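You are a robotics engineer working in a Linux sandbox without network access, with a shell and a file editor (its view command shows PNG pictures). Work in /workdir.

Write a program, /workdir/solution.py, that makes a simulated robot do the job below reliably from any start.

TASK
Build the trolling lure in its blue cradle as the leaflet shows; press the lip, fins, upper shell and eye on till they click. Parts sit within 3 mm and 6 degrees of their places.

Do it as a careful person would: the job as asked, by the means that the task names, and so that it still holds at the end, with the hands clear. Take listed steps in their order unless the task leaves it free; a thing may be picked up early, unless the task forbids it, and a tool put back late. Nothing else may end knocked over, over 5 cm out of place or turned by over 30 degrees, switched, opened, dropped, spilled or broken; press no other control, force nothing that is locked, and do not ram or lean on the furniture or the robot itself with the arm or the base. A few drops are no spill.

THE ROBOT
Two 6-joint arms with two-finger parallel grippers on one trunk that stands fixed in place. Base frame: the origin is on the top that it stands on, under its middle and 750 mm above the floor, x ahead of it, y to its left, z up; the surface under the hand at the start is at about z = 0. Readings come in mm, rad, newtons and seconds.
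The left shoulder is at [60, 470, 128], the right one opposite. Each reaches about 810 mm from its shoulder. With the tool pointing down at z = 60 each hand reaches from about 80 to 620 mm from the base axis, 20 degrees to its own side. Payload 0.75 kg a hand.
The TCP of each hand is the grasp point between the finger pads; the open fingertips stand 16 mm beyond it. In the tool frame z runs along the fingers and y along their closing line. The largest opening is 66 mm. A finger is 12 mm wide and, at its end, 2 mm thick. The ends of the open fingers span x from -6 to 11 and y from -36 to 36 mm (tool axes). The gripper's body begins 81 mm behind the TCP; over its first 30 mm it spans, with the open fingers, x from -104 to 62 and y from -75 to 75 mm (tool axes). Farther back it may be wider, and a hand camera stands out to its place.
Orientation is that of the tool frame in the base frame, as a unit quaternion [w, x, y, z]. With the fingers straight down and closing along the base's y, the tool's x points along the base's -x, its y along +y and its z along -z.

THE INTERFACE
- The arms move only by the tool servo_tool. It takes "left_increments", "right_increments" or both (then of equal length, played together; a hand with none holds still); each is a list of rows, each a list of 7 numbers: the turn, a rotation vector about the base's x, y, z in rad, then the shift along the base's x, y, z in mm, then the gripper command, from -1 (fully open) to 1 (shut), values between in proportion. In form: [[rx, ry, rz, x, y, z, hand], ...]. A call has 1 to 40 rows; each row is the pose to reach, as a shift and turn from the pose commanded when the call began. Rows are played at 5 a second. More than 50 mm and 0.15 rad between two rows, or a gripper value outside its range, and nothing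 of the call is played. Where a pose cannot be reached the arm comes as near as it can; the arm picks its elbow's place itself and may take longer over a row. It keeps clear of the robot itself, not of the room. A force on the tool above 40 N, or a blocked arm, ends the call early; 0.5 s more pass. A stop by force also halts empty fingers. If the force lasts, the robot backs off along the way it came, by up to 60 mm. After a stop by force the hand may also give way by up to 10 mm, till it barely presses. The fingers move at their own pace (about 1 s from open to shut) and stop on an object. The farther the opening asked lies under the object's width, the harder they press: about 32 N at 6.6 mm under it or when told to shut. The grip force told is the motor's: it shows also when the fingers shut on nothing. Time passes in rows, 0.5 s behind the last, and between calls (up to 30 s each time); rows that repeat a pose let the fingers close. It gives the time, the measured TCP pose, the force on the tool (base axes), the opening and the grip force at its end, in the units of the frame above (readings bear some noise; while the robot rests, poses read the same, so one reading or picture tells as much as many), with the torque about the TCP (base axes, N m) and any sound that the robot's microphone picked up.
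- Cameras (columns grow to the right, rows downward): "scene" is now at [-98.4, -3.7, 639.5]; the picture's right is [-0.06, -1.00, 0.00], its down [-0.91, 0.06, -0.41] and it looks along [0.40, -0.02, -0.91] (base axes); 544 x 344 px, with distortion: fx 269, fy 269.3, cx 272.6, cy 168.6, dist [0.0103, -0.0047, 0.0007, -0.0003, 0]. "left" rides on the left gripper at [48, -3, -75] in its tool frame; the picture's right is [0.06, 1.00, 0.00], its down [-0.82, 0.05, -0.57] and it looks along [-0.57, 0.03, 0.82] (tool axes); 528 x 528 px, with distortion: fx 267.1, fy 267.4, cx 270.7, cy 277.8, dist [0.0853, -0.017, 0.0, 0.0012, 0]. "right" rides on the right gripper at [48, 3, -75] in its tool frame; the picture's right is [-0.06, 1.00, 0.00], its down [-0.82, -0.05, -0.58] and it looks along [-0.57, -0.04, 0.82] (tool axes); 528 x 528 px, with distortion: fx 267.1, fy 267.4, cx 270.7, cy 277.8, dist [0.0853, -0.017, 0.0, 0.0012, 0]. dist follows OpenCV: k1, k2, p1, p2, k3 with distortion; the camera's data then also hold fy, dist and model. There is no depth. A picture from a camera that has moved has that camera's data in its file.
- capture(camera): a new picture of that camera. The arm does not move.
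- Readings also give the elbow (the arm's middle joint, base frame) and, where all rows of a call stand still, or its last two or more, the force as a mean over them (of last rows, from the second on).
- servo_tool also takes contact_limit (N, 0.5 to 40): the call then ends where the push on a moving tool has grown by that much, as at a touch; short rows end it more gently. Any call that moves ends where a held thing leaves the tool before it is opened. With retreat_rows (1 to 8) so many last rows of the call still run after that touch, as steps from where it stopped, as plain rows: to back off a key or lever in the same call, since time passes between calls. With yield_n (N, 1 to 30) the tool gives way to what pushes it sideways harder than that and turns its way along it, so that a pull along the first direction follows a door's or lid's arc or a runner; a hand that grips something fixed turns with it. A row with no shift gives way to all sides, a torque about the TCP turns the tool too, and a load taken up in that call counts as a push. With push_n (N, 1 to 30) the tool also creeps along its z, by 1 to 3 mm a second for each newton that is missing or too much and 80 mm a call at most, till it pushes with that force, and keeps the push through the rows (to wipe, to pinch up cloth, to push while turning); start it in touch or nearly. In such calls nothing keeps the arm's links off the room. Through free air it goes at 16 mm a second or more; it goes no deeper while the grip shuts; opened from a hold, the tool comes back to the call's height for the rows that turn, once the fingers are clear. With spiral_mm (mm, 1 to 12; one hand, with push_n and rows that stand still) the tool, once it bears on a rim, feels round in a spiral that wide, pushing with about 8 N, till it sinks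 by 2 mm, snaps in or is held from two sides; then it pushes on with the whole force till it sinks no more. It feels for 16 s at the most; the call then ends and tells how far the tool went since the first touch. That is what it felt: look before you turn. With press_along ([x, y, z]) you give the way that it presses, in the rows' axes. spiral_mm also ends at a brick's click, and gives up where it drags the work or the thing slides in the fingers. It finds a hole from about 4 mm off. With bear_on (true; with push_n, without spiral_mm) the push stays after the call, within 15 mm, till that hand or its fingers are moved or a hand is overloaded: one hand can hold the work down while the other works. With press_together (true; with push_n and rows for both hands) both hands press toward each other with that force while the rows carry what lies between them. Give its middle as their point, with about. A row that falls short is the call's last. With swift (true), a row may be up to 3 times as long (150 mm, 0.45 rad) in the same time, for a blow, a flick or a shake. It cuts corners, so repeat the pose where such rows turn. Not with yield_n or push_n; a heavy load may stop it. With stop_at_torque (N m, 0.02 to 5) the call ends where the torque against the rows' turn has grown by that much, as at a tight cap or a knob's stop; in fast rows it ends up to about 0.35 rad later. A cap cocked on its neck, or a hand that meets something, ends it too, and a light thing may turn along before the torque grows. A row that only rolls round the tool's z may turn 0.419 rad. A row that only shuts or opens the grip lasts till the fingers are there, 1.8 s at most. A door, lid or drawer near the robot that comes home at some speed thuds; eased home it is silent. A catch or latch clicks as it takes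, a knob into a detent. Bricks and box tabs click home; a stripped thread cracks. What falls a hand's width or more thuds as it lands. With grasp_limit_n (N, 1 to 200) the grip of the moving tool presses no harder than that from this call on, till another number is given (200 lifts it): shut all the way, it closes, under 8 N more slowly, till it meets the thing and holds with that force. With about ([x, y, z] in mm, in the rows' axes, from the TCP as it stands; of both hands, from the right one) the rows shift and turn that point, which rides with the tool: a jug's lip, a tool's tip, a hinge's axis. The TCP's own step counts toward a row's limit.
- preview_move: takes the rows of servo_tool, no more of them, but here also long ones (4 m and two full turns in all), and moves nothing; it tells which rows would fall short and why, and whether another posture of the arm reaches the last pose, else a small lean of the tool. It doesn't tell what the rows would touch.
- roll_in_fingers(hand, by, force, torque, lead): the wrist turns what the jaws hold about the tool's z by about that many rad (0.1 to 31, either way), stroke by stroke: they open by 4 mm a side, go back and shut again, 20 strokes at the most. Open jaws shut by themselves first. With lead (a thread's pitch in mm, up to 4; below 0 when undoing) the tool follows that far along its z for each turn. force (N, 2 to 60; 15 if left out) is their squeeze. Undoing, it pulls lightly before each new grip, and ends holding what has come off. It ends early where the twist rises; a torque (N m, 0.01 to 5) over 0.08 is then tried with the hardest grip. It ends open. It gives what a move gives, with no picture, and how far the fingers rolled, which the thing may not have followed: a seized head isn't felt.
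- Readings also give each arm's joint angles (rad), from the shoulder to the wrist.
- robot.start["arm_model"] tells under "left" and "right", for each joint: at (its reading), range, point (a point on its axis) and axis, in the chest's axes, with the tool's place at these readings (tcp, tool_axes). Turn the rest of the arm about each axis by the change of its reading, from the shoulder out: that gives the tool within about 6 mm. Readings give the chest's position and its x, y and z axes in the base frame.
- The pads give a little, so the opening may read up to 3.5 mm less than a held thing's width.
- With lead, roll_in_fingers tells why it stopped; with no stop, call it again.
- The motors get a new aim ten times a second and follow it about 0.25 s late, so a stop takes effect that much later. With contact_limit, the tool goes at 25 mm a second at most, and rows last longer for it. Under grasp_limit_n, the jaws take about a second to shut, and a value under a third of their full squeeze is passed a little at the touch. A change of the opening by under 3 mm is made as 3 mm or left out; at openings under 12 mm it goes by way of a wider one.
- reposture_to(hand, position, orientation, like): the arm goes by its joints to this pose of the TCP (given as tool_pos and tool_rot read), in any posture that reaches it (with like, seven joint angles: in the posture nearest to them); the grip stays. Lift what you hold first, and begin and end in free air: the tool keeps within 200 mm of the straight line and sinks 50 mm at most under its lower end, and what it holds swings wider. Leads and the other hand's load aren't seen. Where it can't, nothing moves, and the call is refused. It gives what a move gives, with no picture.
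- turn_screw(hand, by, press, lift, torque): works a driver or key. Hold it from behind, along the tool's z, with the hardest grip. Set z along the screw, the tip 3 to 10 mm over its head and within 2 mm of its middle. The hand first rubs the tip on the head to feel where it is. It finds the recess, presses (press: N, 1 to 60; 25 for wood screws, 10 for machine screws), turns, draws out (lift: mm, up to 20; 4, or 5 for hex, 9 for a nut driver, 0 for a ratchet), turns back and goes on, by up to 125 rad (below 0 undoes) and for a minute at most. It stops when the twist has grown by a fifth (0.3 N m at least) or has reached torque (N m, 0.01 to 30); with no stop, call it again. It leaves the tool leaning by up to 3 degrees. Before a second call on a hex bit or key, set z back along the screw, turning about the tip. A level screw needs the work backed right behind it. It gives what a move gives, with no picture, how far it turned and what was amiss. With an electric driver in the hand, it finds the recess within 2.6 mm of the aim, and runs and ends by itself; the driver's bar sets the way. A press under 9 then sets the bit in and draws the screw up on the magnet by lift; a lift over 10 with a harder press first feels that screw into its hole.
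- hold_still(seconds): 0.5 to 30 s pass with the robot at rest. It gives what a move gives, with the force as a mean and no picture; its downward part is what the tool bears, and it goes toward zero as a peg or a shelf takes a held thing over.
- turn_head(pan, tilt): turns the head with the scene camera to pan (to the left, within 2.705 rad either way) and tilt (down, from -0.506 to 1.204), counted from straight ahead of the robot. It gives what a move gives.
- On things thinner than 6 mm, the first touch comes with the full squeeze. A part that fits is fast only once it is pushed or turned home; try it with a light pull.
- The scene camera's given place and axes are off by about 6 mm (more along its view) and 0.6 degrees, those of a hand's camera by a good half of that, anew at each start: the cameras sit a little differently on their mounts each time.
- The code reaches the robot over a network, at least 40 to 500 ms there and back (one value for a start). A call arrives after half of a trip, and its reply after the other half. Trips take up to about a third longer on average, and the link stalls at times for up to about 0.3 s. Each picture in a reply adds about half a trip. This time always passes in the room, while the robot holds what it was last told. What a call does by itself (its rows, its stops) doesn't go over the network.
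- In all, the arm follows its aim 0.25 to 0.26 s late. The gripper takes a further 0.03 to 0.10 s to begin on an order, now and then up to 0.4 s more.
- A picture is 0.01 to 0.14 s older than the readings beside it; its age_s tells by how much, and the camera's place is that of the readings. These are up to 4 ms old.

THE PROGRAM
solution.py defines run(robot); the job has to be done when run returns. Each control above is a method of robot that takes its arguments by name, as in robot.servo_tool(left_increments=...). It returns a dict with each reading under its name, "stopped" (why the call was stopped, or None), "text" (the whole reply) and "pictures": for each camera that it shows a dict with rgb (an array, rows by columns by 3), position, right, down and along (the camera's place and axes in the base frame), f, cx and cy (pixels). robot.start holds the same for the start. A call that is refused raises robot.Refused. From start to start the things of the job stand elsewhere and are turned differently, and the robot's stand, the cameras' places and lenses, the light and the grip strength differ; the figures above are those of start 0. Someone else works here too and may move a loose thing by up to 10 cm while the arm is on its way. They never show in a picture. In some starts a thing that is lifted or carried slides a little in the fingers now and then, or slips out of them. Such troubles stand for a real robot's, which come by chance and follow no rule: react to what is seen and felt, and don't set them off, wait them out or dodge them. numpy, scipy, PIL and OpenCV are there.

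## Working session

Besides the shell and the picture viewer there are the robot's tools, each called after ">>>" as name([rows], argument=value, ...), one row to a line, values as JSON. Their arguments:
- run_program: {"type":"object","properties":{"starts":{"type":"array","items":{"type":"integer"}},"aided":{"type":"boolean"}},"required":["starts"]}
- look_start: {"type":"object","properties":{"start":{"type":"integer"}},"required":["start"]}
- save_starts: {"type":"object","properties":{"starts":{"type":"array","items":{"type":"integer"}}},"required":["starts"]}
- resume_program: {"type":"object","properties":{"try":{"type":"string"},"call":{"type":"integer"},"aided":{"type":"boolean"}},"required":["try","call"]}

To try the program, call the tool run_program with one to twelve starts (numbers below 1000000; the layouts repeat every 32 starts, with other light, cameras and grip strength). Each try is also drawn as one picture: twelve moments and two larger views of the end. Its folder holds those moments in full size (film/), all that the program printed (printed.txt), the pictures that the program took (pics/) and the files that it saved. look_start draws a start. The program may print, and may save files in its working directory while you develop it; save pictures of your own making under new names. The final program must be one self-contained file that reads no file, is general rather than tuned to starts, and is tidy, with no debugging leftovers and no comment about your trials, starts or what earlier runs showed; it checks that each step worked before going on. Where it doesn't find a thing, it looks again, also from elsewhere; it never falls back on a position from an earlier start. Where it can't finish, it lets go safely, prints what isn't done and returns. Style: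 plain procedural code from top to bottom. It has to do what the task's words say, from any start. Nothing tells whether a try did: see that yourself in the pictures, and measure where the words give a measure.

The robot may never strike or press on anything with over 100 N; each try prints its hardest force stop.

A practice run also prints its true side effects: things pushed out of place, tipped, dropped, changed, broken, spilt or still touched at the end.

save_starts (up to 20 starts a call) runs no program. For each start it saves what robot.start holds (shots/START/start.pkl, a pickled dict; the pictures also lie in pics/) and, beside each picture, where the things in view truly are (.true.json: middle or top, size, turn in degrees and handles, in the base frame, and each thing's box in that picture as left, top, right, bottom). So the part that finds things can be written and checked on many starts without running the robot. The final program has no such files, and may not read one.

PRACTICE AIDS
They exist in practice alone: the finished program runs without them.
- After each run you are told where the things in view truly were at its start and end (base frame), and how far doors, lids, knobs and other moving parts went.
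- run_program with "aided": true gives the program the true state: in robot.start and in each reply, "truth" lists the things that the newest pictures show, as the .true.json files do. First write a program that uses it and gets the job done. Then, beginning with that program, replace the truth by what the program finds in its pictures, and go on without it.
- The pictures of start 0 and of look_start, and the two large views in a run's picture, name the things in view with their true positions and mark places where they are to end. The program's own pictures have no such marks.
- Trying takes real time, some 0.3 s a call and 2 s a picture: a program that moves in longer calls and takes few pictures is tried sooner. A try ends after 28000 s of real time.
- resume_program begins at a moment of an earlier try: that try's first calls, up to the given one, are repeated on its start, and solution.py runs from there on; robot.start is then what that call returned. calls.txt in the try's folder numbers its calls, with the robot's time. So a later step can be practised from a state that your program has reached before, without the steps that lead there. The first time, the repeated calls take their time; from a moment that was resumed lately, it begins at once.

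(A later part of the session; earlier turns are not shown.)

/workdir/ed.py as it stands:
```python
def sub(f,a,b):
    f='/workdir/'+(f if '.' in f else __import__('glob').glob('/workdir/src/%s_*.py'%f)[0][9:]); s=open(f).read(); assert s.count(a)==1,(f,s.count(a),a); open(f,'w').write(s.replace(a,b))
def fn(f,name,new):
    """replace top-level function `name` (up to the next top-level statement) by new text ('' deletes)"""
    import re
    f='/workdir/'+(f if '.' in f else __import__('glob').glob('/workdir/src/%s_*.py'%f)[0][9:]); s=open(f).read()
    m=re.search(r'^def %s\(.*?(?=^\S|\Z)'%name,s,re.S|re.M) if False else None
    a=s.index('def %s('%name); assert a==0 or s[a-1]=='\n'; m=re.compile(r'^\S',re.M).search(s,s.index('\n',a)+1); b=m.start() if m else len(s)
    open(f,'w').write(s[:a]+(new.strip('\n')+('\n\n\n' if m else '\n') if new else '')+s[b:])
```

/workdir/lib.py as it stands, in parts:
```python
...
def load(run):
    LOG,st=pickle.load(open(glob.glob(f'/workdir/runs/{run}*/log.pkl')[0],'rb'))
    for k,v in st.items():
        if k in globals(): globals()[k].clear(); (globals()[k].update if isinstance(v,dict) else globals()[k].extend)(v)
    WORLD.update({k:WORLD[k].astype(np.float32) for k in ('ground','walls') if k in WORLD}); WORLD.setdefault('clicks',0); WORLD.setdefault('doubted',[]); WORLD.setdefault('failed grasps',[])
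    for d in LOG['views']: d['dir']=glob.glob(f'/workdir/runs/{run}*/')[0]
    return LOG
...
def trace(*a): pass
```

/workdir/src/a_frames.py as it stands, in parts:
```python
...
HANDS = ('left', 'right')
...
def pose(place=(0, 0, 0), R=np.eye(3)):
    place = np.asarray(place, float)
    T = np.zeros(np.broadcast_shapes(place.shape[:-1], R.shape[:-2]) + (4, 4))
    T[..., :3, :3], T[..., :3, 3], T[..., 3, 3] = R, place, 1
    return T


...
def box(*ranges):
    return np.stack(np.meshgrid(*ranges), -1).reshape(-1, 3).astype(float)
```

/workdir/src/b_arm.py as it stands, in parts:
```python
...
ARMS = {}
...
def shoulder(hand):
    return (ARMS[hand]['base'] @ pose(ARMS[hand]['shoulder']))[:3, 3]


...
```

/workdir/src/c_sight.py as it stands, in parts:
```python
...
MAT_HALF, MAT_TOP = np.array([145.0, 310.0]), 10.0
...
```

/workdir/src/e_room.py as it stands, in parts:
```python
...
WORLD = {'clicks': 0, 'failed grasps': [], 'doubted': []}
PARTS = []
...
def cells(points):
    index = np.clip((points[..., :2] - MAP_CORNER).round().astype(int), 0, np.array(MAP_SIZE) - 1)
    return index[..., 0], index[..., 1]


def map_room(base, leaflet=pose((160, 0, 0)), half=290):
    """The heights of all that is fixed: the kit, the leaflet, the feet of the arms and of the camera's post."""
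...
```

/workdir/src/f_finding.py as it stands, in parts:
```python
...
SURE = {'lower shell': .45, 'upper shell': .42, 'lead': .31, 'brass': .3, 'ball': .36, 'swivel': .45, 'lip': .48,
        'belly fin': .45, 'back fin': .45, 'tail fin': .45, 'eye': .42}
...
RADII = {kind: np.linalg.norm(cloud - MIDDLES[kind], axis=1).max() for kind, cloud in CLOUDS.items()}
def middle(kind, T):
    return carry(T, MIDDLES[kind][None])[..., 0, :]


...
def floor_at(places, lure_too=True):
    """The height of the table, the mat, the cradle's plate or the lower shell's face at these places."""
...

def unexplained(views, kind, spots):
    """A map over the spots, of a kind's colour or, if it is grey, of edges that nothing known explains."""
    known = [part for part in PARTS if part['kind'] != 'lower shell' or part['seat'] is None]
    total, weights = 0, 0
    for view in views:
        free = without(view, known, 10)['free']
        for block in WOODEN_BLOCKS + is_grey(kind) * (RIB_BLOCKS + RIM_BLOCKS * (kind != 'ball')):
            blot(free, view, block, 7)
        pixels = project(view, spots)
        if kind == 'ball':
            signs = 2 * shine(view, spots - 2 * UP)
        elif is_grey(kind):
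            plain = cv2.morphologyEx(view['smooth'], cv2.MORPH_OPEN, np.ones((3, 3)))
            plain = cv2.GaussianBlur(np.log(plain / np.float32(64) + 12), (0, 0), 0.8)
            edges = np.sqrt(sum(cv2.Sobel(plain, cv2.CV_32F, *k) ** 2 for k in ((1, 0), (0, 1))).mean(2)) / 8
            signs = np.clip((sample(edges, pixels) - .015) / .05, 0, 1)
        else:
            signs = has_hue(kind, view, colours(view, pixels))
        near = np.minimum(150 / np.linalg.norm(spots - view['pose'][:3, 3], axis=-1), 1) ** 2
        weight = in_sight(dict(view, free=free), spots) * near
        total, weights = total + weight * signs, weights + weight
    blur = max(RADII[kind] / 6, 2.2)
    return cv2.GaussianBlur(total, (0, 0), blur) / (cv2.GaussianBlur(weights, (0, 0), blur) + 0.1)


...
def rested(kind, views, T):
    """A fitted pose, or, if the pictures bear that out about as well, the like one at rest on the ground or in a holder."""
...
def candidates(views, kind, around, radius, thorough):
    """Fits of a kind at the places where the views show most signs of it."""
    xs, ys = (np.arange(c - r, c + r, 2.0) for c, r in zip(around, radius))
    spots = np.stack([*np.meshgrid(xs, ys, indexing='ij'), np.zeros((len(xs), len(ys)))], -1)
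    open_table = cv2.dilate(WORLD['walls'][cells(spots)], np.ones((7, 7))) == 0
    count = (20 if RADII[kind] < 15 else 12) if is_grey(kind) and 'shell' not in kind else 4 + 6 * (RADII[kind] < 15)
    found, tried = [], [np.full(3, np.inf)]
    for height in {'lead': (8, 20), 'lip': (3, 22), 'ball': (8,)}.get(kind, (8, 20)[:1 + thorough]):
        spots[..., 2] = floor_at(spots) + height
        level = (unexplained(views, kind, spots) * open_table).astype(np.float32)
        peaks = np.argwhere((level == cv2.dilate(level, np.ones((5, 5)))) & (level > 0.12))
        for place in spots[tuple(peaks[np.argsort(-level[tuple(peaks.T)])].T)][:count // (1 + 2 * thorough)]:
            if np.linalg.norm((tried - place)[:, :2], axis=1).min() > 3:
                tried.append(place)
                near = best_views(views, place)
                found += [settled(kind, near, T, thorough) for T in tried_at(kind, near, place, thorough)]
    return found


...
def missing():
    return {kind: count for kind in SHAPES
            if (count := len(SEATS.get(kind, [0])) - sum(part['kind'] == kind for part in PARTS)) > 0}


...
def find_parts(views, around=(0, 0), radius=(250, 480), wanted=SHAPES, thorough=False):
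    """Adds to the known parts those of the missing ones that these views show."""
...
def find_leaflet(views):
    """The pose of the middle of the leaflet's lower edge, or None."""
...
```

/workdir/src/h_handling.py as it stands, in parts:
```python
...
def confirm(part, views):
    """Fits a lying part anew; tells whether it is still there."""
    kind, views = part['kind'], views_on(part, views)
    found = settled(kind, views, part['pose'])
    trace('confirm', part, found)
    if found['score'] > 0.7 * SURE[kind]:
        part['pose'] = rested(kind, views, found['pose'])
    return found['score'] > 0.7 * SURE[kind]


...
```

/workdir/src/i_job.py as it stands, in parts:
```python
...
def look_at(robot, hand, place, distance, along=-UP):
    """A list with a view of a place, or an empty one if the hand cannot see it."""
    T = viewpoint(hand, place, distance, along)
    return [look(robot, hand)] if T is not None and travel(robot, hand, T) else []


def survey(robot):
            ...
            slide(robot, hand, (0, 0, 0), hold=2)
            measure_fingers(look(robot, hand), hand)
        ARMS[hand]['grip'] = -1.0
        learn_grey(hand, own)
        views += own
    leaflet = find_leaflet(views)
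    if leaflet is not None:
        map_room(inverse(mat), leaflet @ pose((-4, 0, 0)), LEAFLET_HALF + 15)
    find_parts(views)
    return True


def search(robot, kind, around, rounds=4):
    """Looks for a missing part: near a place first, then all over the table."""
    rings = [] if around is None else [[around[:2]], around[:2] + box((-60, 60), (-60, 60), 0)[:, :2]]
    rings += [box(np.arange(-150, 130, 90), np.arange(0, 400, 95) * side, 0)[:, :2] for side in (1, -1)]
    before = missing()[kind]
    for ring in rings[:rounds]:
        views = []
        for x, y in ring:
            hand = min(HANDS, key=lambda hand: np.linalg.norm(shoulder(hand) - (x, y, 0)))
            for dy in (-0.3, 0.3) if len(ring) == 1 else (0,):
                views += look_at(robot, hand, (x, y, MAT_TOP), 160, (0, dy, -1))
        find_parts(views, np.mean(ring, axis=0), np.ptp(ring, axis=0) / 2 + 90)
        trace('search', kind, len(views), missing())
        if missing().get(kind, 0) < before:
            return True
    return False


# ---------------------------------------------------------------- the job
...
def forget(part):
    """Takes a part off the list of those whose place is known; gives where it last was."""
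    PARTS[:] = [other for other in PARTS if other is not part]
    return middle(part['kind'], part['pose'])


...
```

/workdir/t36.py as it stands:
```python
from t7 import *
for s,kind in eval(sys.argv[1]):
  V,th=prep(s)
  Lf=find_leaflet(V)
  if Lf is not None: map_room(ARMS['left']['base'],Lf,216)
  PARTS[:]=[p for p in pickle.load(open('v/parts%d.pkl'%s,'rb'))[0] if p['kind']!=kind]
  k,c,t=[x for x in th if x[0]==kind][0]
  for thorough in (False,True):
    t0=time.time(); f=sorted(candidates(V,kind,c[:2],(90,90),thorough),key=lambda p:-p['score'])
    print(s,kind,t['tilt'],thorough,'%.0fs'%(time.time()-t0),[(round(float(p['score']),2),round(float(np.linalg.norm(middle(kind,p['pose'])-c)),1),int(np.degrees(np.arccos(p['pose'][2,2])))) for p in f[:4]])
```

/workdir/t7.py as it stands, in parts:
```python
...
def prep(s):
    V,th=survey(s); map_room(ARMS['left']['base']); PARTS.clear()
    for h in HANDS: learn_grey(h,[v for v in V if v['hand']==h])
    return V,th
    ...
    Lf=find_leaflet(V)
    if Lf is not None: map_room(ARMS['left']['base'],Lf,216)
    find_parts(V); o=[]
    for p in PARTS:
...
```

```bash
cd /workdir; cat src/e_room.py src/g_grasps.py
```

```text
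# ---------------------------------------------------------------- keeping clear

MAP_CORNER, MAP_SIZE = np.array([-450, -700]), (950, 1400)
RIBS = [(-72, y, 2 * out + 7, 8, 40) for y, out in ((78, 26.1), (24, 30), (-36, 25.7), (-88, 17.3))]
STANDS = [(100, 197, 64, 8, 27), (100, 68, 56, 8, 27), (100, -70, 68, 8, 20), (100, -190, 68, 8, 20)]
LEAFLET_HALF = 210
BODY = np.vstack([box(np.linspace(-35, 30, 4), np.linspace(-75, 75, 7), (-97, -130)),
                  box(np.linspace(-108, -50, 4), (-30, 0, 30), (-97, -135)), box(-72, (-52, 52), -97),
                  box((40, 62), (-25, 0, 25), (-82, -120)), box((-50, 50), (-50, 50), -200)])
WORLD = {'clicks': 0, 'failed grasps': [], 'doubted': []}
PARTS = []


def surface_points(piece, spacing=1.0):
    """Points spread over a convex piece."""
    points = []
    for corners in piece[ConvexHull(piece).simplices]:
        steps = np.linspace(0, 1, int(np.ptp(corners, axis=0).max() / spacing) + 2)
        a, b = (grid.ravel() for grid in np.meshgrid(steps, steps))
        points.append(np.c_[a, b, 1 - a - b][a + b < 1.001] @ corners)
    points = np.vstack(points)
    return points[np.unique((points / spacing).round(), axis=0, return_index=True)[1]]


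CLOUDS = {kind: np.vstack([surface_points(piece, 0.8) for piece in shape[0]]) for kind, shape in SHAPES.items()}
FINGER_CLOUD, BODY_CLOUD = (np.vstack([surface_points(block, 10) for block in blocks])
                            for blocks in (FINGER_BLOCKS, BODY_BLOCKS))


def cells(points):
    index = np.clip((points[..., :2] - MAP_CORNER).round().astype(int), 0, np.array(MAP_SIZE) - 1)
    return index[..., 0], index[..., 1]


def map_room(base, leaflet=pose((160, 0, 0)), half=290):
    """The heights of all that is fixed: the kit, the leaflet, the feet of the arms and of the camera's post."""
    x, y = np.meshgrid(*[np.arange(n) + c for n, c in zip(MAP_SIZE, MAP_CORNER)], indexing='ij')
    ground = np.zeros(MAP_SIZE, np.float32)
    for a, b, length, width, top in [(0, 0, *2 * MAT_HALF, MAT_TOP), PLATE] + HOLDERS + STANDS + RIBS + POSTS:
        ground[(abs(x - a) <= length / 2) & (abs(y - b) <= width / 2)] = top
    table = np.dstack([x, y, 0 * x])
    x, y, _ = np.moveaxis(carry(inverse(leaflet), table), -1, 0)
    walls = np.clip(1.9 * x, 0, 270) * (abs(y) < half) * (x < 200)
    x, y, _ = np.moveaxis(carry(inverse(base), table), -1, 0)
    post = np.clip(2.5 * (40 - x), 0, 600) * (abs(y) < 36)
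    walls = np.max([walls, post, 12 * (np.hypot(x + 6, y) < 54)], axis=0)
    for arm in ARMS.values():
        away = np.hypot(x - arm['shoulder'][0], y - arm['shoulder'][1])
        walls = np.maximum(walls, np.select([away < 80, away < 120], [200, 30]))
    WORLD['ground'], WORLD['walls'] = ground, walls.astype(np.float32)


def height_map(without=()):
    heights = np.maximum(WORLD['ground'], WORLD['walls'])
    for part in PARTS:
        if part['pose'] is not None and not any(part is other for other in without):
            points = carry(part['pose'], CLOUDS[part['kind']])
            np.maximum.at(heights, cells(points), points[:, 2])
    return heights


def widened(heights, by):
    return cv2.dilate(heights, cv2.getStructuringElement(cv2.MORPH_ELLIPSE, (2 * by + 1, 2 * by + 1)))


def finger_points(width, backs=(0, 2, 4, 7, 10, 14, 19, 25, 32, 41, 53, 75)):
    return np.vstack([box(np.linspace(-5.2 - .35 * back, 5.4 + .2 * back, 5),
                          np.outer((-1, 1), width / 2 + np.array([.1 * back, .5 + .28 * back, 1 + .45 * back])), -back)
                      for back in backs])


def clearance(heights, T, points):
    """How high the lowest of the points that ride with T stays over the map."""
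    points = carry(T, points)
    return (points[..., 2] - heights[cells(points)]).min(-1)


def held_parts():
    return [part for part in PARTS if part['hand']]


def hand_points(hand):
    """The hand with what it holds."""
    points = [BODY, finger_points(ARMS[hand]['width'], (0, 10, 25, 50))]
    return np.vstack(points + [carry(part['in hand'], CLOUDS[part['kind']][::40]) for part in PARTS if part['hand'] == hand])


def hand_cloud(width):
    return np.vstack([(FINGER_CLOUD + [0, width / 2, 0]) * [1, side, 1] for side in (1, -1)] + [BODY_CLOUD])


def arm_cloud(hand, T):
    """Points all over the hand and along the forearm, with the tool at T."""
    q = joints_for(hand, T)
    arm = ARMS[hand]
    elbow = arm['shoulder'] + arm['links'][0] * (spin(2, q[0]) @ spin(1, q[1]))[:, 2]
    forearm = np.linspace(carry(arm['base'], elbow[None])[0], T[:3, 3] - 180 * T[:3, 2], 16)
    return np.vstack([carry(T, hand_cloud(arm['width'])), (forearm[:, None] + box(*[(-25, 25)] * 3)).reshape(-1, 3)])


def distance_to(cloud, points):
    return cKDTree(cloud).query(points, distance_upper_bound=100)[0]


def follow(robot, hand, goal, pace=40.0):
    """Goes to these joint angles evenly."""
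    arm = ARMS[hand]
    while True:
        aim = arm['q'] + arm['slack']
        end = goal + np.clip(arm['slack'] + 3 * (goal - arm['q']), -FRICTION_BAND, FRICTION_BAND)
        path = forward(hand, np.linspace(aim, end, 21))
        steps = np.abs(displacement(path[:-1], path[1:])).reshape(-1, 2, 3)
        count = int(25 * (np.linalg.norm(steps, axis=2) / [0.14, pace]).max()) + 2
        share = np.arange(1, count + 1) / count
        share = (share - 0.25 * np.sin(2 * np.pi * share) / (2 * np.pi))[:38, None]
        reply = play(robot, hand, forward(hand, aim + share * (end - aim)), 2)
        if reply['stopped'] or count <= 38:
            return reply


def raised(hand, T, by):
    return np.clip(joints_for(hand, shifted(T, by * UP)), JOINT_LOW, JOINT_HIGH)


def route(hand, T):
    """Joint angles by which the hand gets to T over all that stands between, and whether the other arm leaves room."""
    heights, points, start = widened(height_map(held_parts()), 12), hand_points(hand), tool(hand)
    for level in np.arange(0, 240, 15):
        ups = [max(level - end[2, 3], 0) for end in (start, T)]
        ends = [raised(hand, end, up) for end, up in zip((start, T), ups)]
        way = true_pose(hand, np.linspace(*ends, 60), ARMS[hand]['calibration'])
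        off_ends = np.minimum(*[np.linalg.norm(displacement(way, way[k]) * ([100] * 3 + [1] * 3), axis=1) for k in (0, -1)])
        if (clearance(heights, way, points) > np.minimum(8 + off_ends / 3, 22)).all():
            break
    other = arm_cloud(OTHER[hand], tool(OTHER[hand]))
    room = min(distance_to(other, arm_cloud(hand, on)).min() for on in [*way[5::6], T])
    return ends[:1] * int(ups[0] > 0) + ends[1:] + [raised(hand, T, 0)] * int(ups[1] > 0), room > 28


def travel(robot, hand, T, ask_way=True):
    """Takes the hand to T; tells whether nothing stopped it."""
    stops, free = route(hand, T)
    if ask_way and not free:
        park(robot, OTHER[hand])
    return not any(follow(robot, hand, q)['stopped'] for q in stops)


def tool_turns(leans):
    """Directions of the tool: straight down and leaning by these degrees to all sides, at all turns about itself."""
    angles = np.radians(np.arange(0, 360, 15))
    leaning = np.vstack([turn(np.radians(lean) * np.c_[np.cos(angles), np.sin(angles), 0 * angles][::2 if lean else 24])
                         for lean in leans])
    return (leaning[:, None] @ spin(2, angles) @ DOWN).reshape(-1, 3, 3)


def effort(hand, T):
    """How unwelcome a pose is to the arm: out of reach, near its limits or leaning."""
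    room, stretch = joint_room(hand, T), np.maximum(1.1 - joints_for(hand, T)[..., 2], 0)
    return np.where(room > 0, 3 * np.maximum(0.15 - room, 0) / 0.15 + 2 * stretch + 5 * (1 + T[..., 2, 2]), np.inf)


def way_to(hand, T):
    return np.abs(joints_for(hand, T) - ARMS[hand]['q']) @ [1, 1, 1, .5, .5, .25]


VIEW_TURNS = tool_turns((0, 15, 30, 45))


def viewpoint(hand, place, distance, along=-UP):
    """A pose from which the hand's camera sees a place clear of its fingers, as nearly along a direction as it can."""
    ray = unit([-0.17, 0, 1])
    T = pose(place, VIEW_TURNS) @ pose(-distance * ray - ARMS[hand]['mount'][:3, 3])
    cost = effort(hand, T) + way_to(hand, T) + 3 * np.linalg.norm(VIEW_TURNS @ ray - unit(along), axis=1)
    cost[clearance(widened(height_map(held_parts()), 12), T, hand_points(hand)) < 15] = np.inf
    return T[cost.argmin()] if np.isfinite(cost.min()) else None


WATCH_RAYS = unit([(-0.08, 0, 1), (-0.08, 0.4, 1), (-0.08, -0.4, 1), (-0.45, 0, 1), (-0.85, 0, 1)])


def watch(robot, hand, place, facing=(0, 0, 0)):
    """Brings a hand to where its camera sees, from the side, what the other one does at a place."""
    other, mount = tool(OTHER[hand]), ARMS[hand]['mount']
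    ARMS[hand]['grip'] = -1.0
    cloud, heights = arm_cloud(OTHER[hand], other), widened(height_map(held_parts()), 12)
    T = np.vstack([[tool(hand)]] + [pose(place, VIEW_TURNS) @ pose(-distance * ray - mount[:3, 3])
                                    for distance in (150, 175, 205, 240, 280) for ray in WATCH_RAYS])
    sight = place - (T @ mount)[:, :3, 3]
    distance, toward = np.linalg.norm(sight, axis=1), unit(sight)
    crossing = toward @ unit(place - (other @ ARMS[OTHER[hand]]['mount'])[:3, 3])
    cost = (distance / 45 + 4 * crossing ** 2 + 5 * np.abs(toward[:, 2] + 0.62) - 3 * np.abs(toward @ facing)
            + 0.4 * way_to(hand, T) + 15 * np.maximum(0.25 - joint_room(hand, T), 0))
    cost[joint_room(hand, T) < 0.08] = np.inf
    cost[0] += -0.8 if ARMS[hand]['width'] > 60 and (WATCH_RAYS @ (toward[0] @ T[0, :3, :3])).max() > 0.985 else np.inf
    points = np.vstack([BODY, finger_points(66, (0, 25, 50))])
    order = cost.argsort()[:min(np.isfinite(cost).sum(), 4000)]
    order = order[clearance(heights, T[order], points) > 14]
    order = order[(distance_to(cloud, carry(T[order], points)).min(1) > 42) | (order == 0)]
    line = place - toward[order, None] * np.arange(25, 150, 8)[:, None]
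    cost = (cost[order] + 0.4 * np.maximum(14 - distance_to(cloud, line).min(1), 0)
            + 9 * (line[..., 2] < heights[cells(line)]).any(1))
    for best in order[cost.argsort()][:240:4]:
        if best == 0 or route(hand, T[best])[1]:
            trace('watch', hand, int(best), int(distance[best]), toward[best], crossing[best])
            return best == 0 or travel(robot, hand, T[best], False)
    trace('watch none')
    return False


def park(robot, hand):
    side = 1 if hand == 'left' else -1
    T = ARMS[hand]['base'] @ pose((270, side * 370, 175), spin(2, -side * 0.45) @ DOWN)
    if np.linalg.norm(tool(hand)[:3, 3] - T[:3, 3]) > 30:
        travel(robot, hand, T, False)


# ---------------------------------------------------------------- choosing a grasp

def grasps(width, contact, yaws, depths, leans=np.arange(-50, 51, 10), price=0.0):
    """Rows of a tool pose in a part's frame, the part's width there and a price. The fingers close level
    through a point, lean about their closing line and end so far past the point, which may lie
    toward their lower corner."""
    return [(pose(contact, spin(2, np.radians(yaw)) @ spin(1, np.radians(lean)) @ DOWN) @ pose((aside, 0, depth)),
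             width, price + 1.2 * rank + 0.4 * abs(aside))
            for rank, depth in enumerate(depths) for yaw in yaws for lean in leans
            for aside in {0, 2.5 * np.sign(np.sin(np.radians(2 * lean)).round(3)) * (width < 20)}]


def from_below(rows):
    return [(pose(R=spin(1, np.pi)) @ T, width, price) for T, width, price in rows]


ALONG_X, ALONG_Y, ANY_WAY, UPRIGHT = (90, 270), (0, 180), (0,), (-10, 0, 10)
GRASPS = {
    'lower shell': grasps(54, (0, 8, 0), ALONG_X, (6,), UPRIGHT) + grasps(54, (0, 37, 0), ALONG_X, (6,), UPRIGHT, 1),
    'upper shell': grasps(54, (0, 30, 5), ALONG_X, (3, 1.5), (-20, *UPRIGHT, 20)),
    'lead': grasps(13, (0, 0, 6.5), ANY_WAY, (3.5, 1.5)), 'brass': grasps(11, (0, 0, 6), ANY_WAY, (3.5, 1.5)),
    'ball': grasps(12, (0, 0, 0), ANY_WAY, (2.5, 1)), 'swivel': grasps(10, (0, 0, 0), ALONG_X, (2, 0.8)),
    'lip': grasps(3, (0, 5, 4.5), ALONG_X, (2.5, 1)), 'eye': grasps(14, (0, 0, 3), ANY_WAY, (1.8, 0.5)),
    'belly fin': grasps(9, (0, 0, 4), ALONG_Y, (2, 0.8)), 'back fin': grasps(9, (0, 0, 4), ALONG_Y, (2, 0.8)),
    'tail fin': grasps(9, (0, 0, 4), ALONG_X, (2, 0.8))}
# Grasps that only serve to turn a part over or to stand it up.
TURNING = {'belly fin': from_below(GRASPS['belly fin']), 'back fin': from_below(GRASPS['back fin']),
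           'lead': grasps(13, (0, 0, 3), ANY_WAY, (2.5,), (-90, -70, -60, 60, 70, 90)),
           'brass': grasps(11, (0, 0, 3), ANY_WAY, (2.5,), (-90, -70, -60, 60, 70, 90)),
           'eye': grasps(14, (0, 0, 3), ANY_WAY, (2.5, 1), np.arange(60, 301, 10)),
           'lip': [(pose((0, 24.75, 0), spin(2, yaw) @ spin(1, lean) @ DOWN) @ pose((5.3 * np.sign(lean), 0, 1.4)), 49.5, 0)
                   for yaw in (0, np.pi) for lean in np.radians((-50, -40, 40, 50))]}
# The turns that leave a part looking the same.
OVER = np.array([np.eye(3), spin(1, np.pi)])
SAME = {kind: pose(R=turns) for kinds, turns in (
    (SHAPES, OVER[:1]), (('swivel', 'lip', 'tail fin'), OVER), (('lead', 'brass'), np.vstack([YAWS, YAWS @ FLIP])),
    (('eye',), YAWS), (('ball',), np.vstack([YAWS @ spin(0, roll) for roll in (0, -.2, .2)]))) for kind in kinds}
# How high over its seat a part meets the lure, and how high it may be when the fingers let go.
ENTRY = {'lower shell': 14, 'upper shell': 11, 'lead': 11, 'brass': 10, 'ball': 6.5, 'swivel': 5, 'lip': 7.5, 'eye': 6,
         'belly fin': 6, 'back fin': 6, 'tail fin': 6}
RELEASE = dict(dict.fromkeys(SHAPES, 0.7), lead=2.5, brass=2.5, ball=4, swivel=2.4)
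# How much wider than a part the fingers stand when they go round it, and when they leave it.
PLAY, LEAVE = 9, 5


def nearest_same(kind, T, goal):
    """The goal, turned as near to T as the part's symmetry allows."""
    if kind == 'ball':
        return pose(goal[:3, 3], T[:3, :3])
    goals = goal @ SAME[kind]
    goal = goals[np.linalg.norm(gap(goals, T)[:, :3], axis=1).argmin()]
    return nudged(goal, gap(goal, T) * [0, 0, len(goals) > 2, 0, 0, 0])


def room_without(part):
    """The height map less this part, widened by several margins."""
    heights = height_map([part])
    return {by: widened(heights, by) for by in (0, 1, 3, 6, 10)}


def strain(hand, T, width, play, room):
    """How unwelcome poses are to the arm, and for what stands near the fingers."""
    cost = np.maximum(effort(hand, T), effort(hand, shifted(T, 25 * UP)))
    usable = np.isfinite(cost) & (T[..., 2, 2] < -0.55)
    fingers = carry(T[usable], np.vstack([finger_points(width - 2), finger_points(width + play)]))
    index = cells(fingers)
    prices = np.where(clearance(room[10], T[usable], BODY) > 6, 0, np.inf)
    for by, least, price in ((0, -1, 1000), (0, 0.2, 10), (1, 0.2, 3), (3, 0.2, 2), (6, 0.2, 0.7)):
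        prices += price * ((fingers[..., 2] - room[by][index]).min(-1) < least)
    cost[usable] += prices
    return np.where(usable & (cost < 1000), cost, np.inf)


def picks(hand, part, poses, width, room):
    """The lowest prices of taking the part with each of these grasps, and the tool's poses for it."""
    T = part['pose'] @ SAME[part['kind']][:, None] @ poses
    prices = strain(hand, T, width, PLAY, room) + 0.1 * way_to(hand, T)
    for failed in WORLD['failed grasps']:
        prices += 3 * (np.linalg.norm(T[..., :3, :] - failed[:3], axis=-2) < [.3, .3, .3, 8]).all(-1)
    return prices.min(0), T[prices.argmin(0), np.arange(len(poses))]


def fittings(hand, kind, goal, poses, width, room):
    """The prices of these grasps at a goal and the tool's poses, for each way that the part may lie there."""
    T = shifted(goal, RELEASE[kind] * UP) @ SAME[kind][:, None] @ poses
    return strain(hand, T, width, LEAVE, room) + 0.6 * np.abs(T[..., 1, 1]), T


def direct_plan(hand, part, goal, room):
    """The best way for a hand to take the part straight to its goal."""
    poses, widths, prices = (np.array(column) for column in zip(*GRASPS[part['kind']]))
    more, T = picks(hand, part, poses, widths[0], room)
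    prices = prices + more + fittings(hand, part['kind'], goal, poses, widths[0], room)[0].min(0)
    return {'price': prices.min(), 'hand': hand, 'tool': T[prices.argmin()], 'width': widths[0], 'rest': None}


def free_spots(part, hands, heights):
    """A few places on the mat with room for the part, which these hands reach with ease."""
    spots = box(np.arange(-130, 131, 8), np.arange(-290, 291, 8), MAT_TOP)
    level = cv2.distanceTransform((heights == MAT_TOP).astype(np.uint8), cv2.DIST_L2, 5)[cells(spots)]
    cost = (np.maximum(min(RADII[part['kind']], 30) + 22 - level, 0) * 12
            + np.linalg.norm(spots - part['pose'][:3, 3], axis=1) / 5
            + sum(np.maximum(np.abs(np.linalg.norm(spots - shoulder(hand), axis=1) - 410) - 70, 0) for hand in hands))
    best = []
    for _ in range(3):
        best.append(spots[cost.argmin()])
        cost[np.linalg.norm(spots - best[-1], axis=1) < 45] = np.inf
    return best


def set_on(kind, spot, R):
    """The poses of a part, turned like this, with its middle over a spot and its lowest point just above it."""
    T = pose(spot - R @ MIDDLES[kind], R)
    T[..., 2, 3] = spot[2] + 0.5 - (R[..., 2, :] @ np.vstack(SHAPES[kind][0]).T).min(-1)
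    return T


def tilt_of(kind, R):
    """How far a part that is turned like this is from lying as it does in the lure."""
    upright = (R[..., 2, :] @ SAME[kind][:, :3, 2].T).max(-1)
    return np.arccos(np.clip(upright, -1, 1)) * (kind != 'ball')


LEVEL_TURNS = (YAWS[:, None] @ spin(1, np.radians(np.arange(-50, 51, 10))) @ DOWN).reshape(-1, 3, 3)


def best_rest(hand, part, in_hand, width, spots, room):
    """The price of the best way to set down a part that is held like this, and the part's pose there."""
    kind = part['kind']
    R = LEVEL_TURNS @ in_hand[:3, :3]
    tilt = tilt_of(kind, R)
    R, tilt = R[tilt < tilt.min() + 0.4], tilt[tilt < tilt.min() + 0.4]
    rests = np.array([set_on(kind, spot, R) for spot in spots])
    prices = strain(hand, rests @ inverse(in_hand), width, LEAVE, room) + 14 * tilt + 0.3 * np.arange(len(spots))[:, None]
    return prices.min(), rests.reshape(-1, 4, 4)[prices.argmin()]


def relay_plan(hand, part, goal, room):
    """The best way for a hand to set the part down again, better placed and turned for its way to the goal."""
    placer = min(HANDS, key=lambda side: np.linalg.norm(goal[:3, 3] - shoulder(side)))
    spots, plans = free_spots(part, (hand, placer), room[0]), [{'price': np.inf}]
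    for rows in filter(None, (GRASPS[part['kind']], TURNING.get(part['kind']))):
        poses, widths, prices = (np.array(column) for column in zip(*rows))
        more, T = picks(hand, part, poses, widths[0], room)
        prices, leans = prices + more, np.arctan2(poses[:, 2, 0], -poses[:, 2, 2]).round(2)
        for lean in np.unique(leans[np.isfinite(prices)]):
            best = np.where(leans == lean, prices, np.inf).argmin()
            price, rest = best_rest(hand, part, inverse(T[best]) @ part['pose'], widths[0], spots, room)
            plans.append({'price': prices[best] + price, 'hand': hand, 'tool': T[best], 'width': widths[0], 'rest': rest})
    return min(plans, key=lambda plan: plan['price'])


def plan_for(part, goal, patience, hands=HANDS):
    """The best direct plan, or the best one by way of the mat if that is cheaper by more than the patience."""
    room = room_without(part)
    plans = [direct_plan(hand, part, goal, room) for hand in hands]
    if min(plan['price'] for plan in plans) > patience:
        relays = [relay_plan(hand, part, goal, room) for hand in hands]
        plans += [dict(plan, price=plan['price'] + patience) for plan in relays]
    return min(plans, key=lambda plan: plan['price'])
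```

```bash
cd /workdir; cat ed.py; python3 - <<'E'
exec(open('ed.py').read())
sub('f',"def unexplained(views, kind, spots):","def unexplained(views, kind, spots, blur):")
sub('f',"    blur = max(RADII[kind] / 6, 2.2)\n","")
sub('f',"""    for height in {'lead': (8, 20), 'lip': (3, 22), 'ball': (8,)}.get(kind, (8, 20)[:1 + thorough]):
        spots[..., 2] = floor_at(spots) + height
        level = (unexplained(views, kind, spots) * open_table).astype(np.float32)
""","""    for height in {'lead': (8, 20), 'lip': (3, 22), 'ball': (8,)}.get(kind, (8, 20)[:1 + thorough]):
        spots[..., 2] = floor_at(spots) + height
        blur = 7.5 if (kind, height) == ('lip', 3) else max(RADII[kind] / 6, 2.2)
        level = (unexplained(views, kind, spots, blur) * open_table).astype(np.float32)
""")
E
python3 t36.py "[(45,'lip')]"; python3 t7.py "[45,38]"
```

```text
def sub(f,a,b):
    f='/workdir/'+(f if '.' in f else __import__('glob').glob('/workdir/src/%s_*.py'%f)[0][9:]); s=open(f).read(); assert s.count(a)==1,(f,s.count(a),a); open(f,'w').write(s.replace(a,b))
def fn(f,name,new):
    """replace top-level function `name` (up to the next top-level statement) by new text ('' deletes)"""
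    import re
    f='/workdir/'+(f if '.' in f else __import__('glob').glob('/workdir/src/%s_*.py'%f)[0][9:]); s=open(f).read()
    m=re.search(r'^def %s\(.*?(?=^\S|\Z)'%name,s,re.S|re.M) if False else None
    a=s.index('def %s('%name); assert a==0 or s[a-1]=='\n'; m=re.compile(r'^\S',re.M).search(s,s.index('\n',a)+1); b=m.start() if m else len(s)
    open(f,'w').write(s[:a]+(new.strip('\n')+('\n\n\n' if m else '\n') if new else '')+s[b:])
45 lip 90 False 7s [(0.77, 0.9, 96), (0.76, 0.6, 96), (0.3, 102.0, 81), (0.3, 9.1, 88)]
45 lip 90 True 23s [(0.77, 0.9, 83), (0.77, 0.9, 96), (0.33, 26.1, 84), (0.33, 26.1, 95)]
45 29s [177 -66] eye76 bel72 bac69 bra58 tai57(5) bra56 bal78/1.8 bal77/1.8 bal71/1.4 lea49 lea45 {'lip': 1} | next
38 27s [165 -51] bal91/1.1 eye81 tai80 bel68 bra64 bac58 bra49 lip76 bal84/1.1 bal66/1.1 lea49 lea42(BAD[ 154 -140    6])  | next
```

```bash
cd /workdir; cat > t38.py <<'E'
from t7 import *
s,kind,height,blur=45,'lip',3,7.5
V,th=prep(s)
Lf=find_leaflet(V)
if Lf is not None: map_room(ARMS['left']['base'],Lf@pose((-4,0,0)),225)
PARTS[:]=[p for p in pickle.load(open('v/parts%d.pkl'%s,'rb'))[0] if p['kind'] not in (kind,'ball','lead')]
k,c,t=[x for x in th if x[0]==kind][0]; print(c)
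xs, ys = (np.arange(c - r, c + r, 2.0) for c, r in zip((0,0), (250,480)))
spots = np.stack([*np.meshgrid(xs, ys, indexing='ij'), np.zeros((len(xs), len(ys)))], -1)
open_table = cv2.dilate(WORLD['walls'][cells(spots)], np.ones((7, 7))) == 0
spots[..., 2] = floor_at(spots) + height
level = (unexplained(V, kind, spots, blur) * open_table).astype(np.float32)
peaks = np.argwhere((level == cv2.dilate(level, np.ones((5, 5)))) & (level > 0.12))
o=np.argsort(-level[tuple(peaks.T)])
for p in peaks[o][:30]: print(spots[tuple(p)],level[tuple(p)].round(2),end='; ')
l2=(unexplained(V, kind, spots, 1) * open_table)
im=np.vstack([level*2,l2])[:, ::-1]
cv2.imwrite('v/b.png',cv2.resize((255*im.clip(0,1)).astype(np.uint8),None,fx=2,fy=2))
E
python3 t38.py
```

```text
[ 10. -87.  12.]
[160.  64.   3.] 0.46; [162.  42.   3.] 0.45; [ 168. -106.    3.] 0.38; [ 170. -142.    3.] 0.37; [ 172. -194.    3.] 0.36; [164.  -4.   3.] 0.35; [158. 128.   3.] 0.34; [ 174. -234.    3.] 0.34; [106.  44.  13.] 0.32; [ 98. 170.  13.] 0.3; [-12.  44.  13.] 0.28; [ 22. -98.  13.] 0.27; [  6. 252.  13.] 0.27; [ 248. -296.    3.] 0.26; [  96. -192.   13.] 0.25; [ 46. 240.  13.] 0.25; [-210.  -10.    3.] 0.24; [  8. 128.  13.] 0.23; [-212.   10.    3.] 0.22; [-214.   16.    3.] 0.22; [-212.  -30.    3.] 0.22; [102. -54.  13.] 0.22; [-218.   24.    3.] 0.22; [-214.  -36.    3.] 0.22; [ -24. -262.   13.] 0.21; [-228.   36.    3.] 0.2; [-224.  -52.    3.] 0.2; [188. 166.   3.] 0.2; [-230. -356.    3.] 0.2; [-222. -354.    3.] 0.19; 
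```

View /workdir/v/b.png

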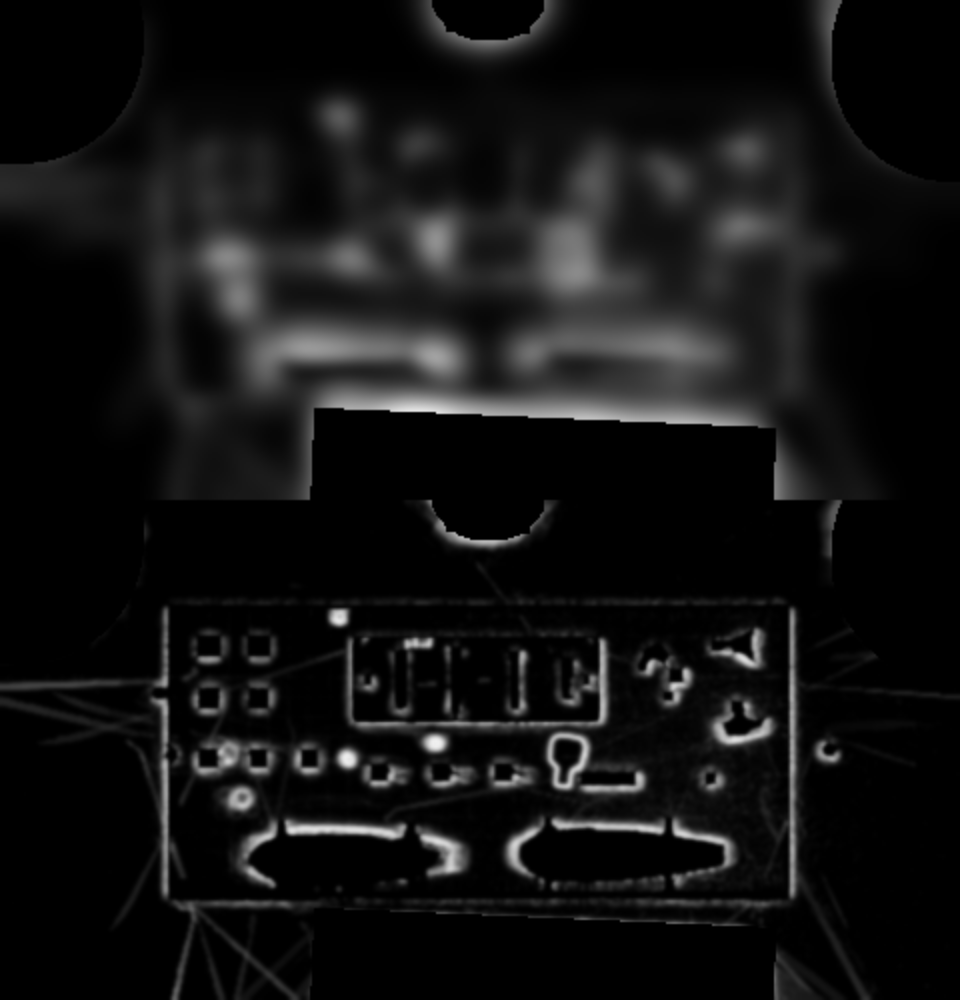

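```bash
cd /workdir; python3 - <<'E'
exec(open('ed.py').read())
sub('f',"def unexplained(views, kind, spots, blur):","def unexplained(views, kind, spots):")
sub('f',"    return cv2.GaussianBlur(total, (0, 0), blur) / (cv2.GaussianBlur(weights, (0, 0), blur) + 0.1)","    return cv2.GaussianBlur(total, (0, 0), 1) / (cv2.GaussianBlur(weights, (0, 0), 1) + 0.1)")
sub('f',"""        blur = 7.5 if (kind, height) == ('lip', 3) else max(RADII[kind] / 6, 2.2)
        level = (unexplained(views, kind, spots, blur) * open_table).astype(np.float32)
""","""        blur = 7.5 if (kind, height) == ('lip', 3) else max(RADII[kind] / 6, 2)
        level = cv2.GaussianBlur((unexplained(views, kind, spots) * open_table).astype(np.float32), (0, 0), blur)
""")
sub('f',"np.ones((7, 7))) == 0","np.ones((9, 9))) == 0")
sub('f',"(level > 0.12))","(level > 0.1))")
sub('t7.py',"map_room(ARMS['left']['base'],Lf,216)","map_room(ARMS['left']['base'],Lf@pose((-4,0,0)),225)")
fn('i','search','''
def search(robot, kind, around, rounds=4):
    """Looks for a missing part: near a place first, then all over the table."""
    rings = [] if around is None else [[around[:2]], around[:2] + box((-60, 60), (-60, 60), 0)[:, :2]]
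    rings += [box(np.arange(-150, 130, 90), np.arange(0, 400, 95) * side, 0)[:, :2] for side in (1, -1)]
    before, views = missing()[kind], []
    for ring in rings[:rounds]:
        for x, y in ring:
            hand = min(HANDS, key=lambda hand: np.linalg.norm(shoulder(hand) - (x, y, 0)))
            for dy in (-0.3, 0.3) if len(ring) == 1 else (0,):
                views += look_at(robot, hand, (x, y, MAT_TOP), 160, (0, dy, -1))
        for thorough in (False, True)[:2 if views else 0]:
            find_parts(views, np.mean(ring, axis=0), np.ptp(ring, axis=0) / 2 + 90, [kind], thorough)
            trace('search', kind, len(views), thorough, missing())
            if missing().get(kind, 0) < before:
                return True
    return False
''')
sub('i',"""    find_parts(views)
    return True
""","""    find_parts(views)
    find_parts(views, thorough=True)
    return True
""")
sub('i',"""    PARTS[:] = [other for other in PARTS if other is not part]
    return middle(part['kind'], part['pose'])
""","""    PARTS[:] = [other for other in PARTS if other is not part]
    return middle(part['kind'], part['pose'])
""")
sub('h',"""    if found['score'] > 0.7 * SURE[kind]:
        part['pose'] = rested(kind, views, found['pose'])
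    return found['score'] > 0.7 * SURE[kind]
""","""    if found['score'] < 0.7 * SURE[kind]:
        WORLD['doubted'].append((kind, middle(kind, part['pose'])))
        return False
    part['pose'] = rested(kind, views, found['pose'])
    return True
""")
E
(python3 t7.py "range(32,40)" > v/e1.txt &  python3 t7.py "range(40,48)" > v/e2.txt; wait); cat v/e1.txt v/e2.txt
```

```text
32 29s [177  -3] tai73 bac70 bel63 bra55 eye50 bra47 lip75 bal89/0.8 bal88/0.6 bal87/0.9 lea80 lea80  | next
33 28s [183  45] eye76 bac72 bel70 bra55 bra33 lip76 bal84/0.5 bal79/0.6 bal61/0.9 lea60 lea49 {'tail fin': 1} | next
34 14s [184  90] lip73 eye72 bel72 tai69 bac66 bra53 bra52 bal91/0.3 bal81/0.5 lea72 bal70/0.4 lea42  | next
35 15s [176  15] bal91/0.6 lip76 eye73 tai72 bac70 bra57 bra55 bal85/0.3 bal83/0.6 lea75 lea54 {'belly fin': 1} | next
36 15s [179  45] lip73 tai79 eye74 bac67 bra57 bel54(3) bra45 bal76/0.9 bal69/1.0 bal68/1.1 lea45 lea33  | next
37 15s [180 -12] lip69 bel77 eye72 bac68 tai67 bra53 bra43 bal85/1.1 bal81/1.3 bal63/0.9 lea60 lea48  | next
38 27s [165 -51] bal91/1.1 eye81 tai80 bel68 bra64 bac58 bra49 lip76 bal84/1.1 bal66/1.1 lea49 lea40  | next
39 26s [187 -24] bac74 tai69 eye68 bra58 bra49 bal88/0.8 bal81/0.5 bal78/0.5 lea68 lea38 {'lip': 1, 'belly fin': 1} | next
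40 28s [186  57] bel74 bac72 tai70 eye67 bra52 bra39 lip75 bal82/0.9 bal74/0.8 bal65/1.7 lea60 lea45  | next
41 27s [180 -36] bal88/2.3 eye78 bel74 bac67 tai64 bra55 bra42 lip76 bal70/2.5 bal67/2.0 lea60 lea39  | next
42 25s None eye77 bel74 bac73 tai67 bra52 bra32 lip73 bal79/1.1 bal71/1.0 lea43 lea40 {'ball': 1} | next
43 29s [171  18] bal93/1.0 bel78 eye77 bac61 bra60 tai60 bra52 lip80 bal80/0.2 bal80/1.2 lea43 lea34  | next
44 15s [173  12] lip70 eye74 bac69 bel58 bra57 bra54 bal84/1.0 bal81/1.0 bal74/1.3 lea60 lea31(BAD[  74 -196   16]) {'tail fin': 1} | next
45 27s [177 -66] eye76 bel72 bra58 bra56 bac46(4) lip76 bal78/1.8 bal77/1.8 bal71/1.4 lea48 lea45 {'tail fin': 1} | next
46 26s [183 -12] tai75 eye73 bac64 bel62 bra54 bra52 lip67 bal79/1.1 bal78/1.0 bal62/3.4 lea52 lea44  | next
47 15s [173   9] lip73 tai70 bac65 bel59 bra46 eye45 bra44 bal78/1.0 bal75/1.0 lea67 bal63/1.0 lea62  | next
```

```bash
cd /workdir; python3 - <<'E'
exec(open('ed.py').read())
sub('t7.py',"find_parts(V); o=[]","find_parts(V); m0=missing(); find_parts(V,thorough=True); o=[m0 or '']")
E
(python3 t7.py "[33,35,39]" > v/e1.txt &  python3 t7.py "[42,44,45]" > v/e2.txt; wait); cat v/e1.txt v/e2.txt; python3 t36.py "[(33,'tail fin'),(44,'tail fin'),(45,'tail fin'),(45,'back fin')]"
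```

```text
33 33s [183  45] {'tail fin': 1} eye76 bac72 bel70 bra55 bra33 lip76 bal84/0.5 bal79/0.6 bal61/0.9 lea60 lea49 tai72  | next
35 23s [176  15] {'belly fin': 1} bal91/0.6 lip76 eye73 tai72 bac70 bra57 bra55 bal85/0.3 bal83/0.6 lea75 lea54 bel69  | next
39 49s [187 -24] {'lip': 1, 'belly fin': 1} bac74 tai69 eye68 bra58 bra49 bal88/0.8 bal81/0.5 bal78/0.5 lea68 lea38 bel72 {'lip': 1} | next
42 24s None {'ball': 1} eye77 bel74 bac73 tai67 bra52 bra32 lip73 bal79/1.1 bal71/1.0 lea43 lea40 {'ball': 1} | next
44 22s [173  12] {'tail fin': 1} lip70 eye74 bac69 bel58 bra57 bra54 bal84/1.0 bal81/1.0 bal74/1.3 lea60 lea31(BAD[  74 -196   16]) tai72  | next
45 31s [177 -66] {'tail fin': 1} eye76 bel72 bra58 bra56 bac46(4) lip76 bal78/1.8 bal77/1.8 bal71/1.4 lea48 lea45 tai70  | next
33 tail fin 0 False 1s [(0.32, 1.6, 17), (0.29, 11.1, 18), (0.29, 12.0, 12), (0.27, 12.9, 12)]
33 tail fin 0 True 5s [(0.73, 2.3, 177), (0.73, 2.3, 2), (0.73, 2.3, 176), (0.73, 2.3, 3)]
44 tail fin 0 False 1s [(0.24, 13.4, 8), (0.22, 8.7, 18), (0.0, 15.8, 18), (0.0, 13.2, 21)]
44 tail fin 0 True 6s [(0.73, 2.4, 179), (0.73, 2.4, 0), (0.73, 2.4, 0), (0.73, 2.4, 179)]
45 tail fin 0 False 1s [(0.45, 1.7, 11), (0.24, 13.3, 0), (0.24, 4.8, 9), (0.18, 7.1, 22)]
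45 tail fin 0 True 6s [(0.7, 2.3, 178), (0.7, 2.3, 1), (0.7, 2.3, 1), (0.7, 2.3, 178)]
45 back fin 0 False 1s [(0.66, 0.5, 6), (0.47, 4.0, 175), (0.47, 4.0, 175), (0.37, 5.0, 175)]
45 back fin 0 True 5s [(0.66, 0.5, 6), (0.66, 1.4, 7), (0.66, 1.0, 7), (0.65, 1.7, 6)]
```

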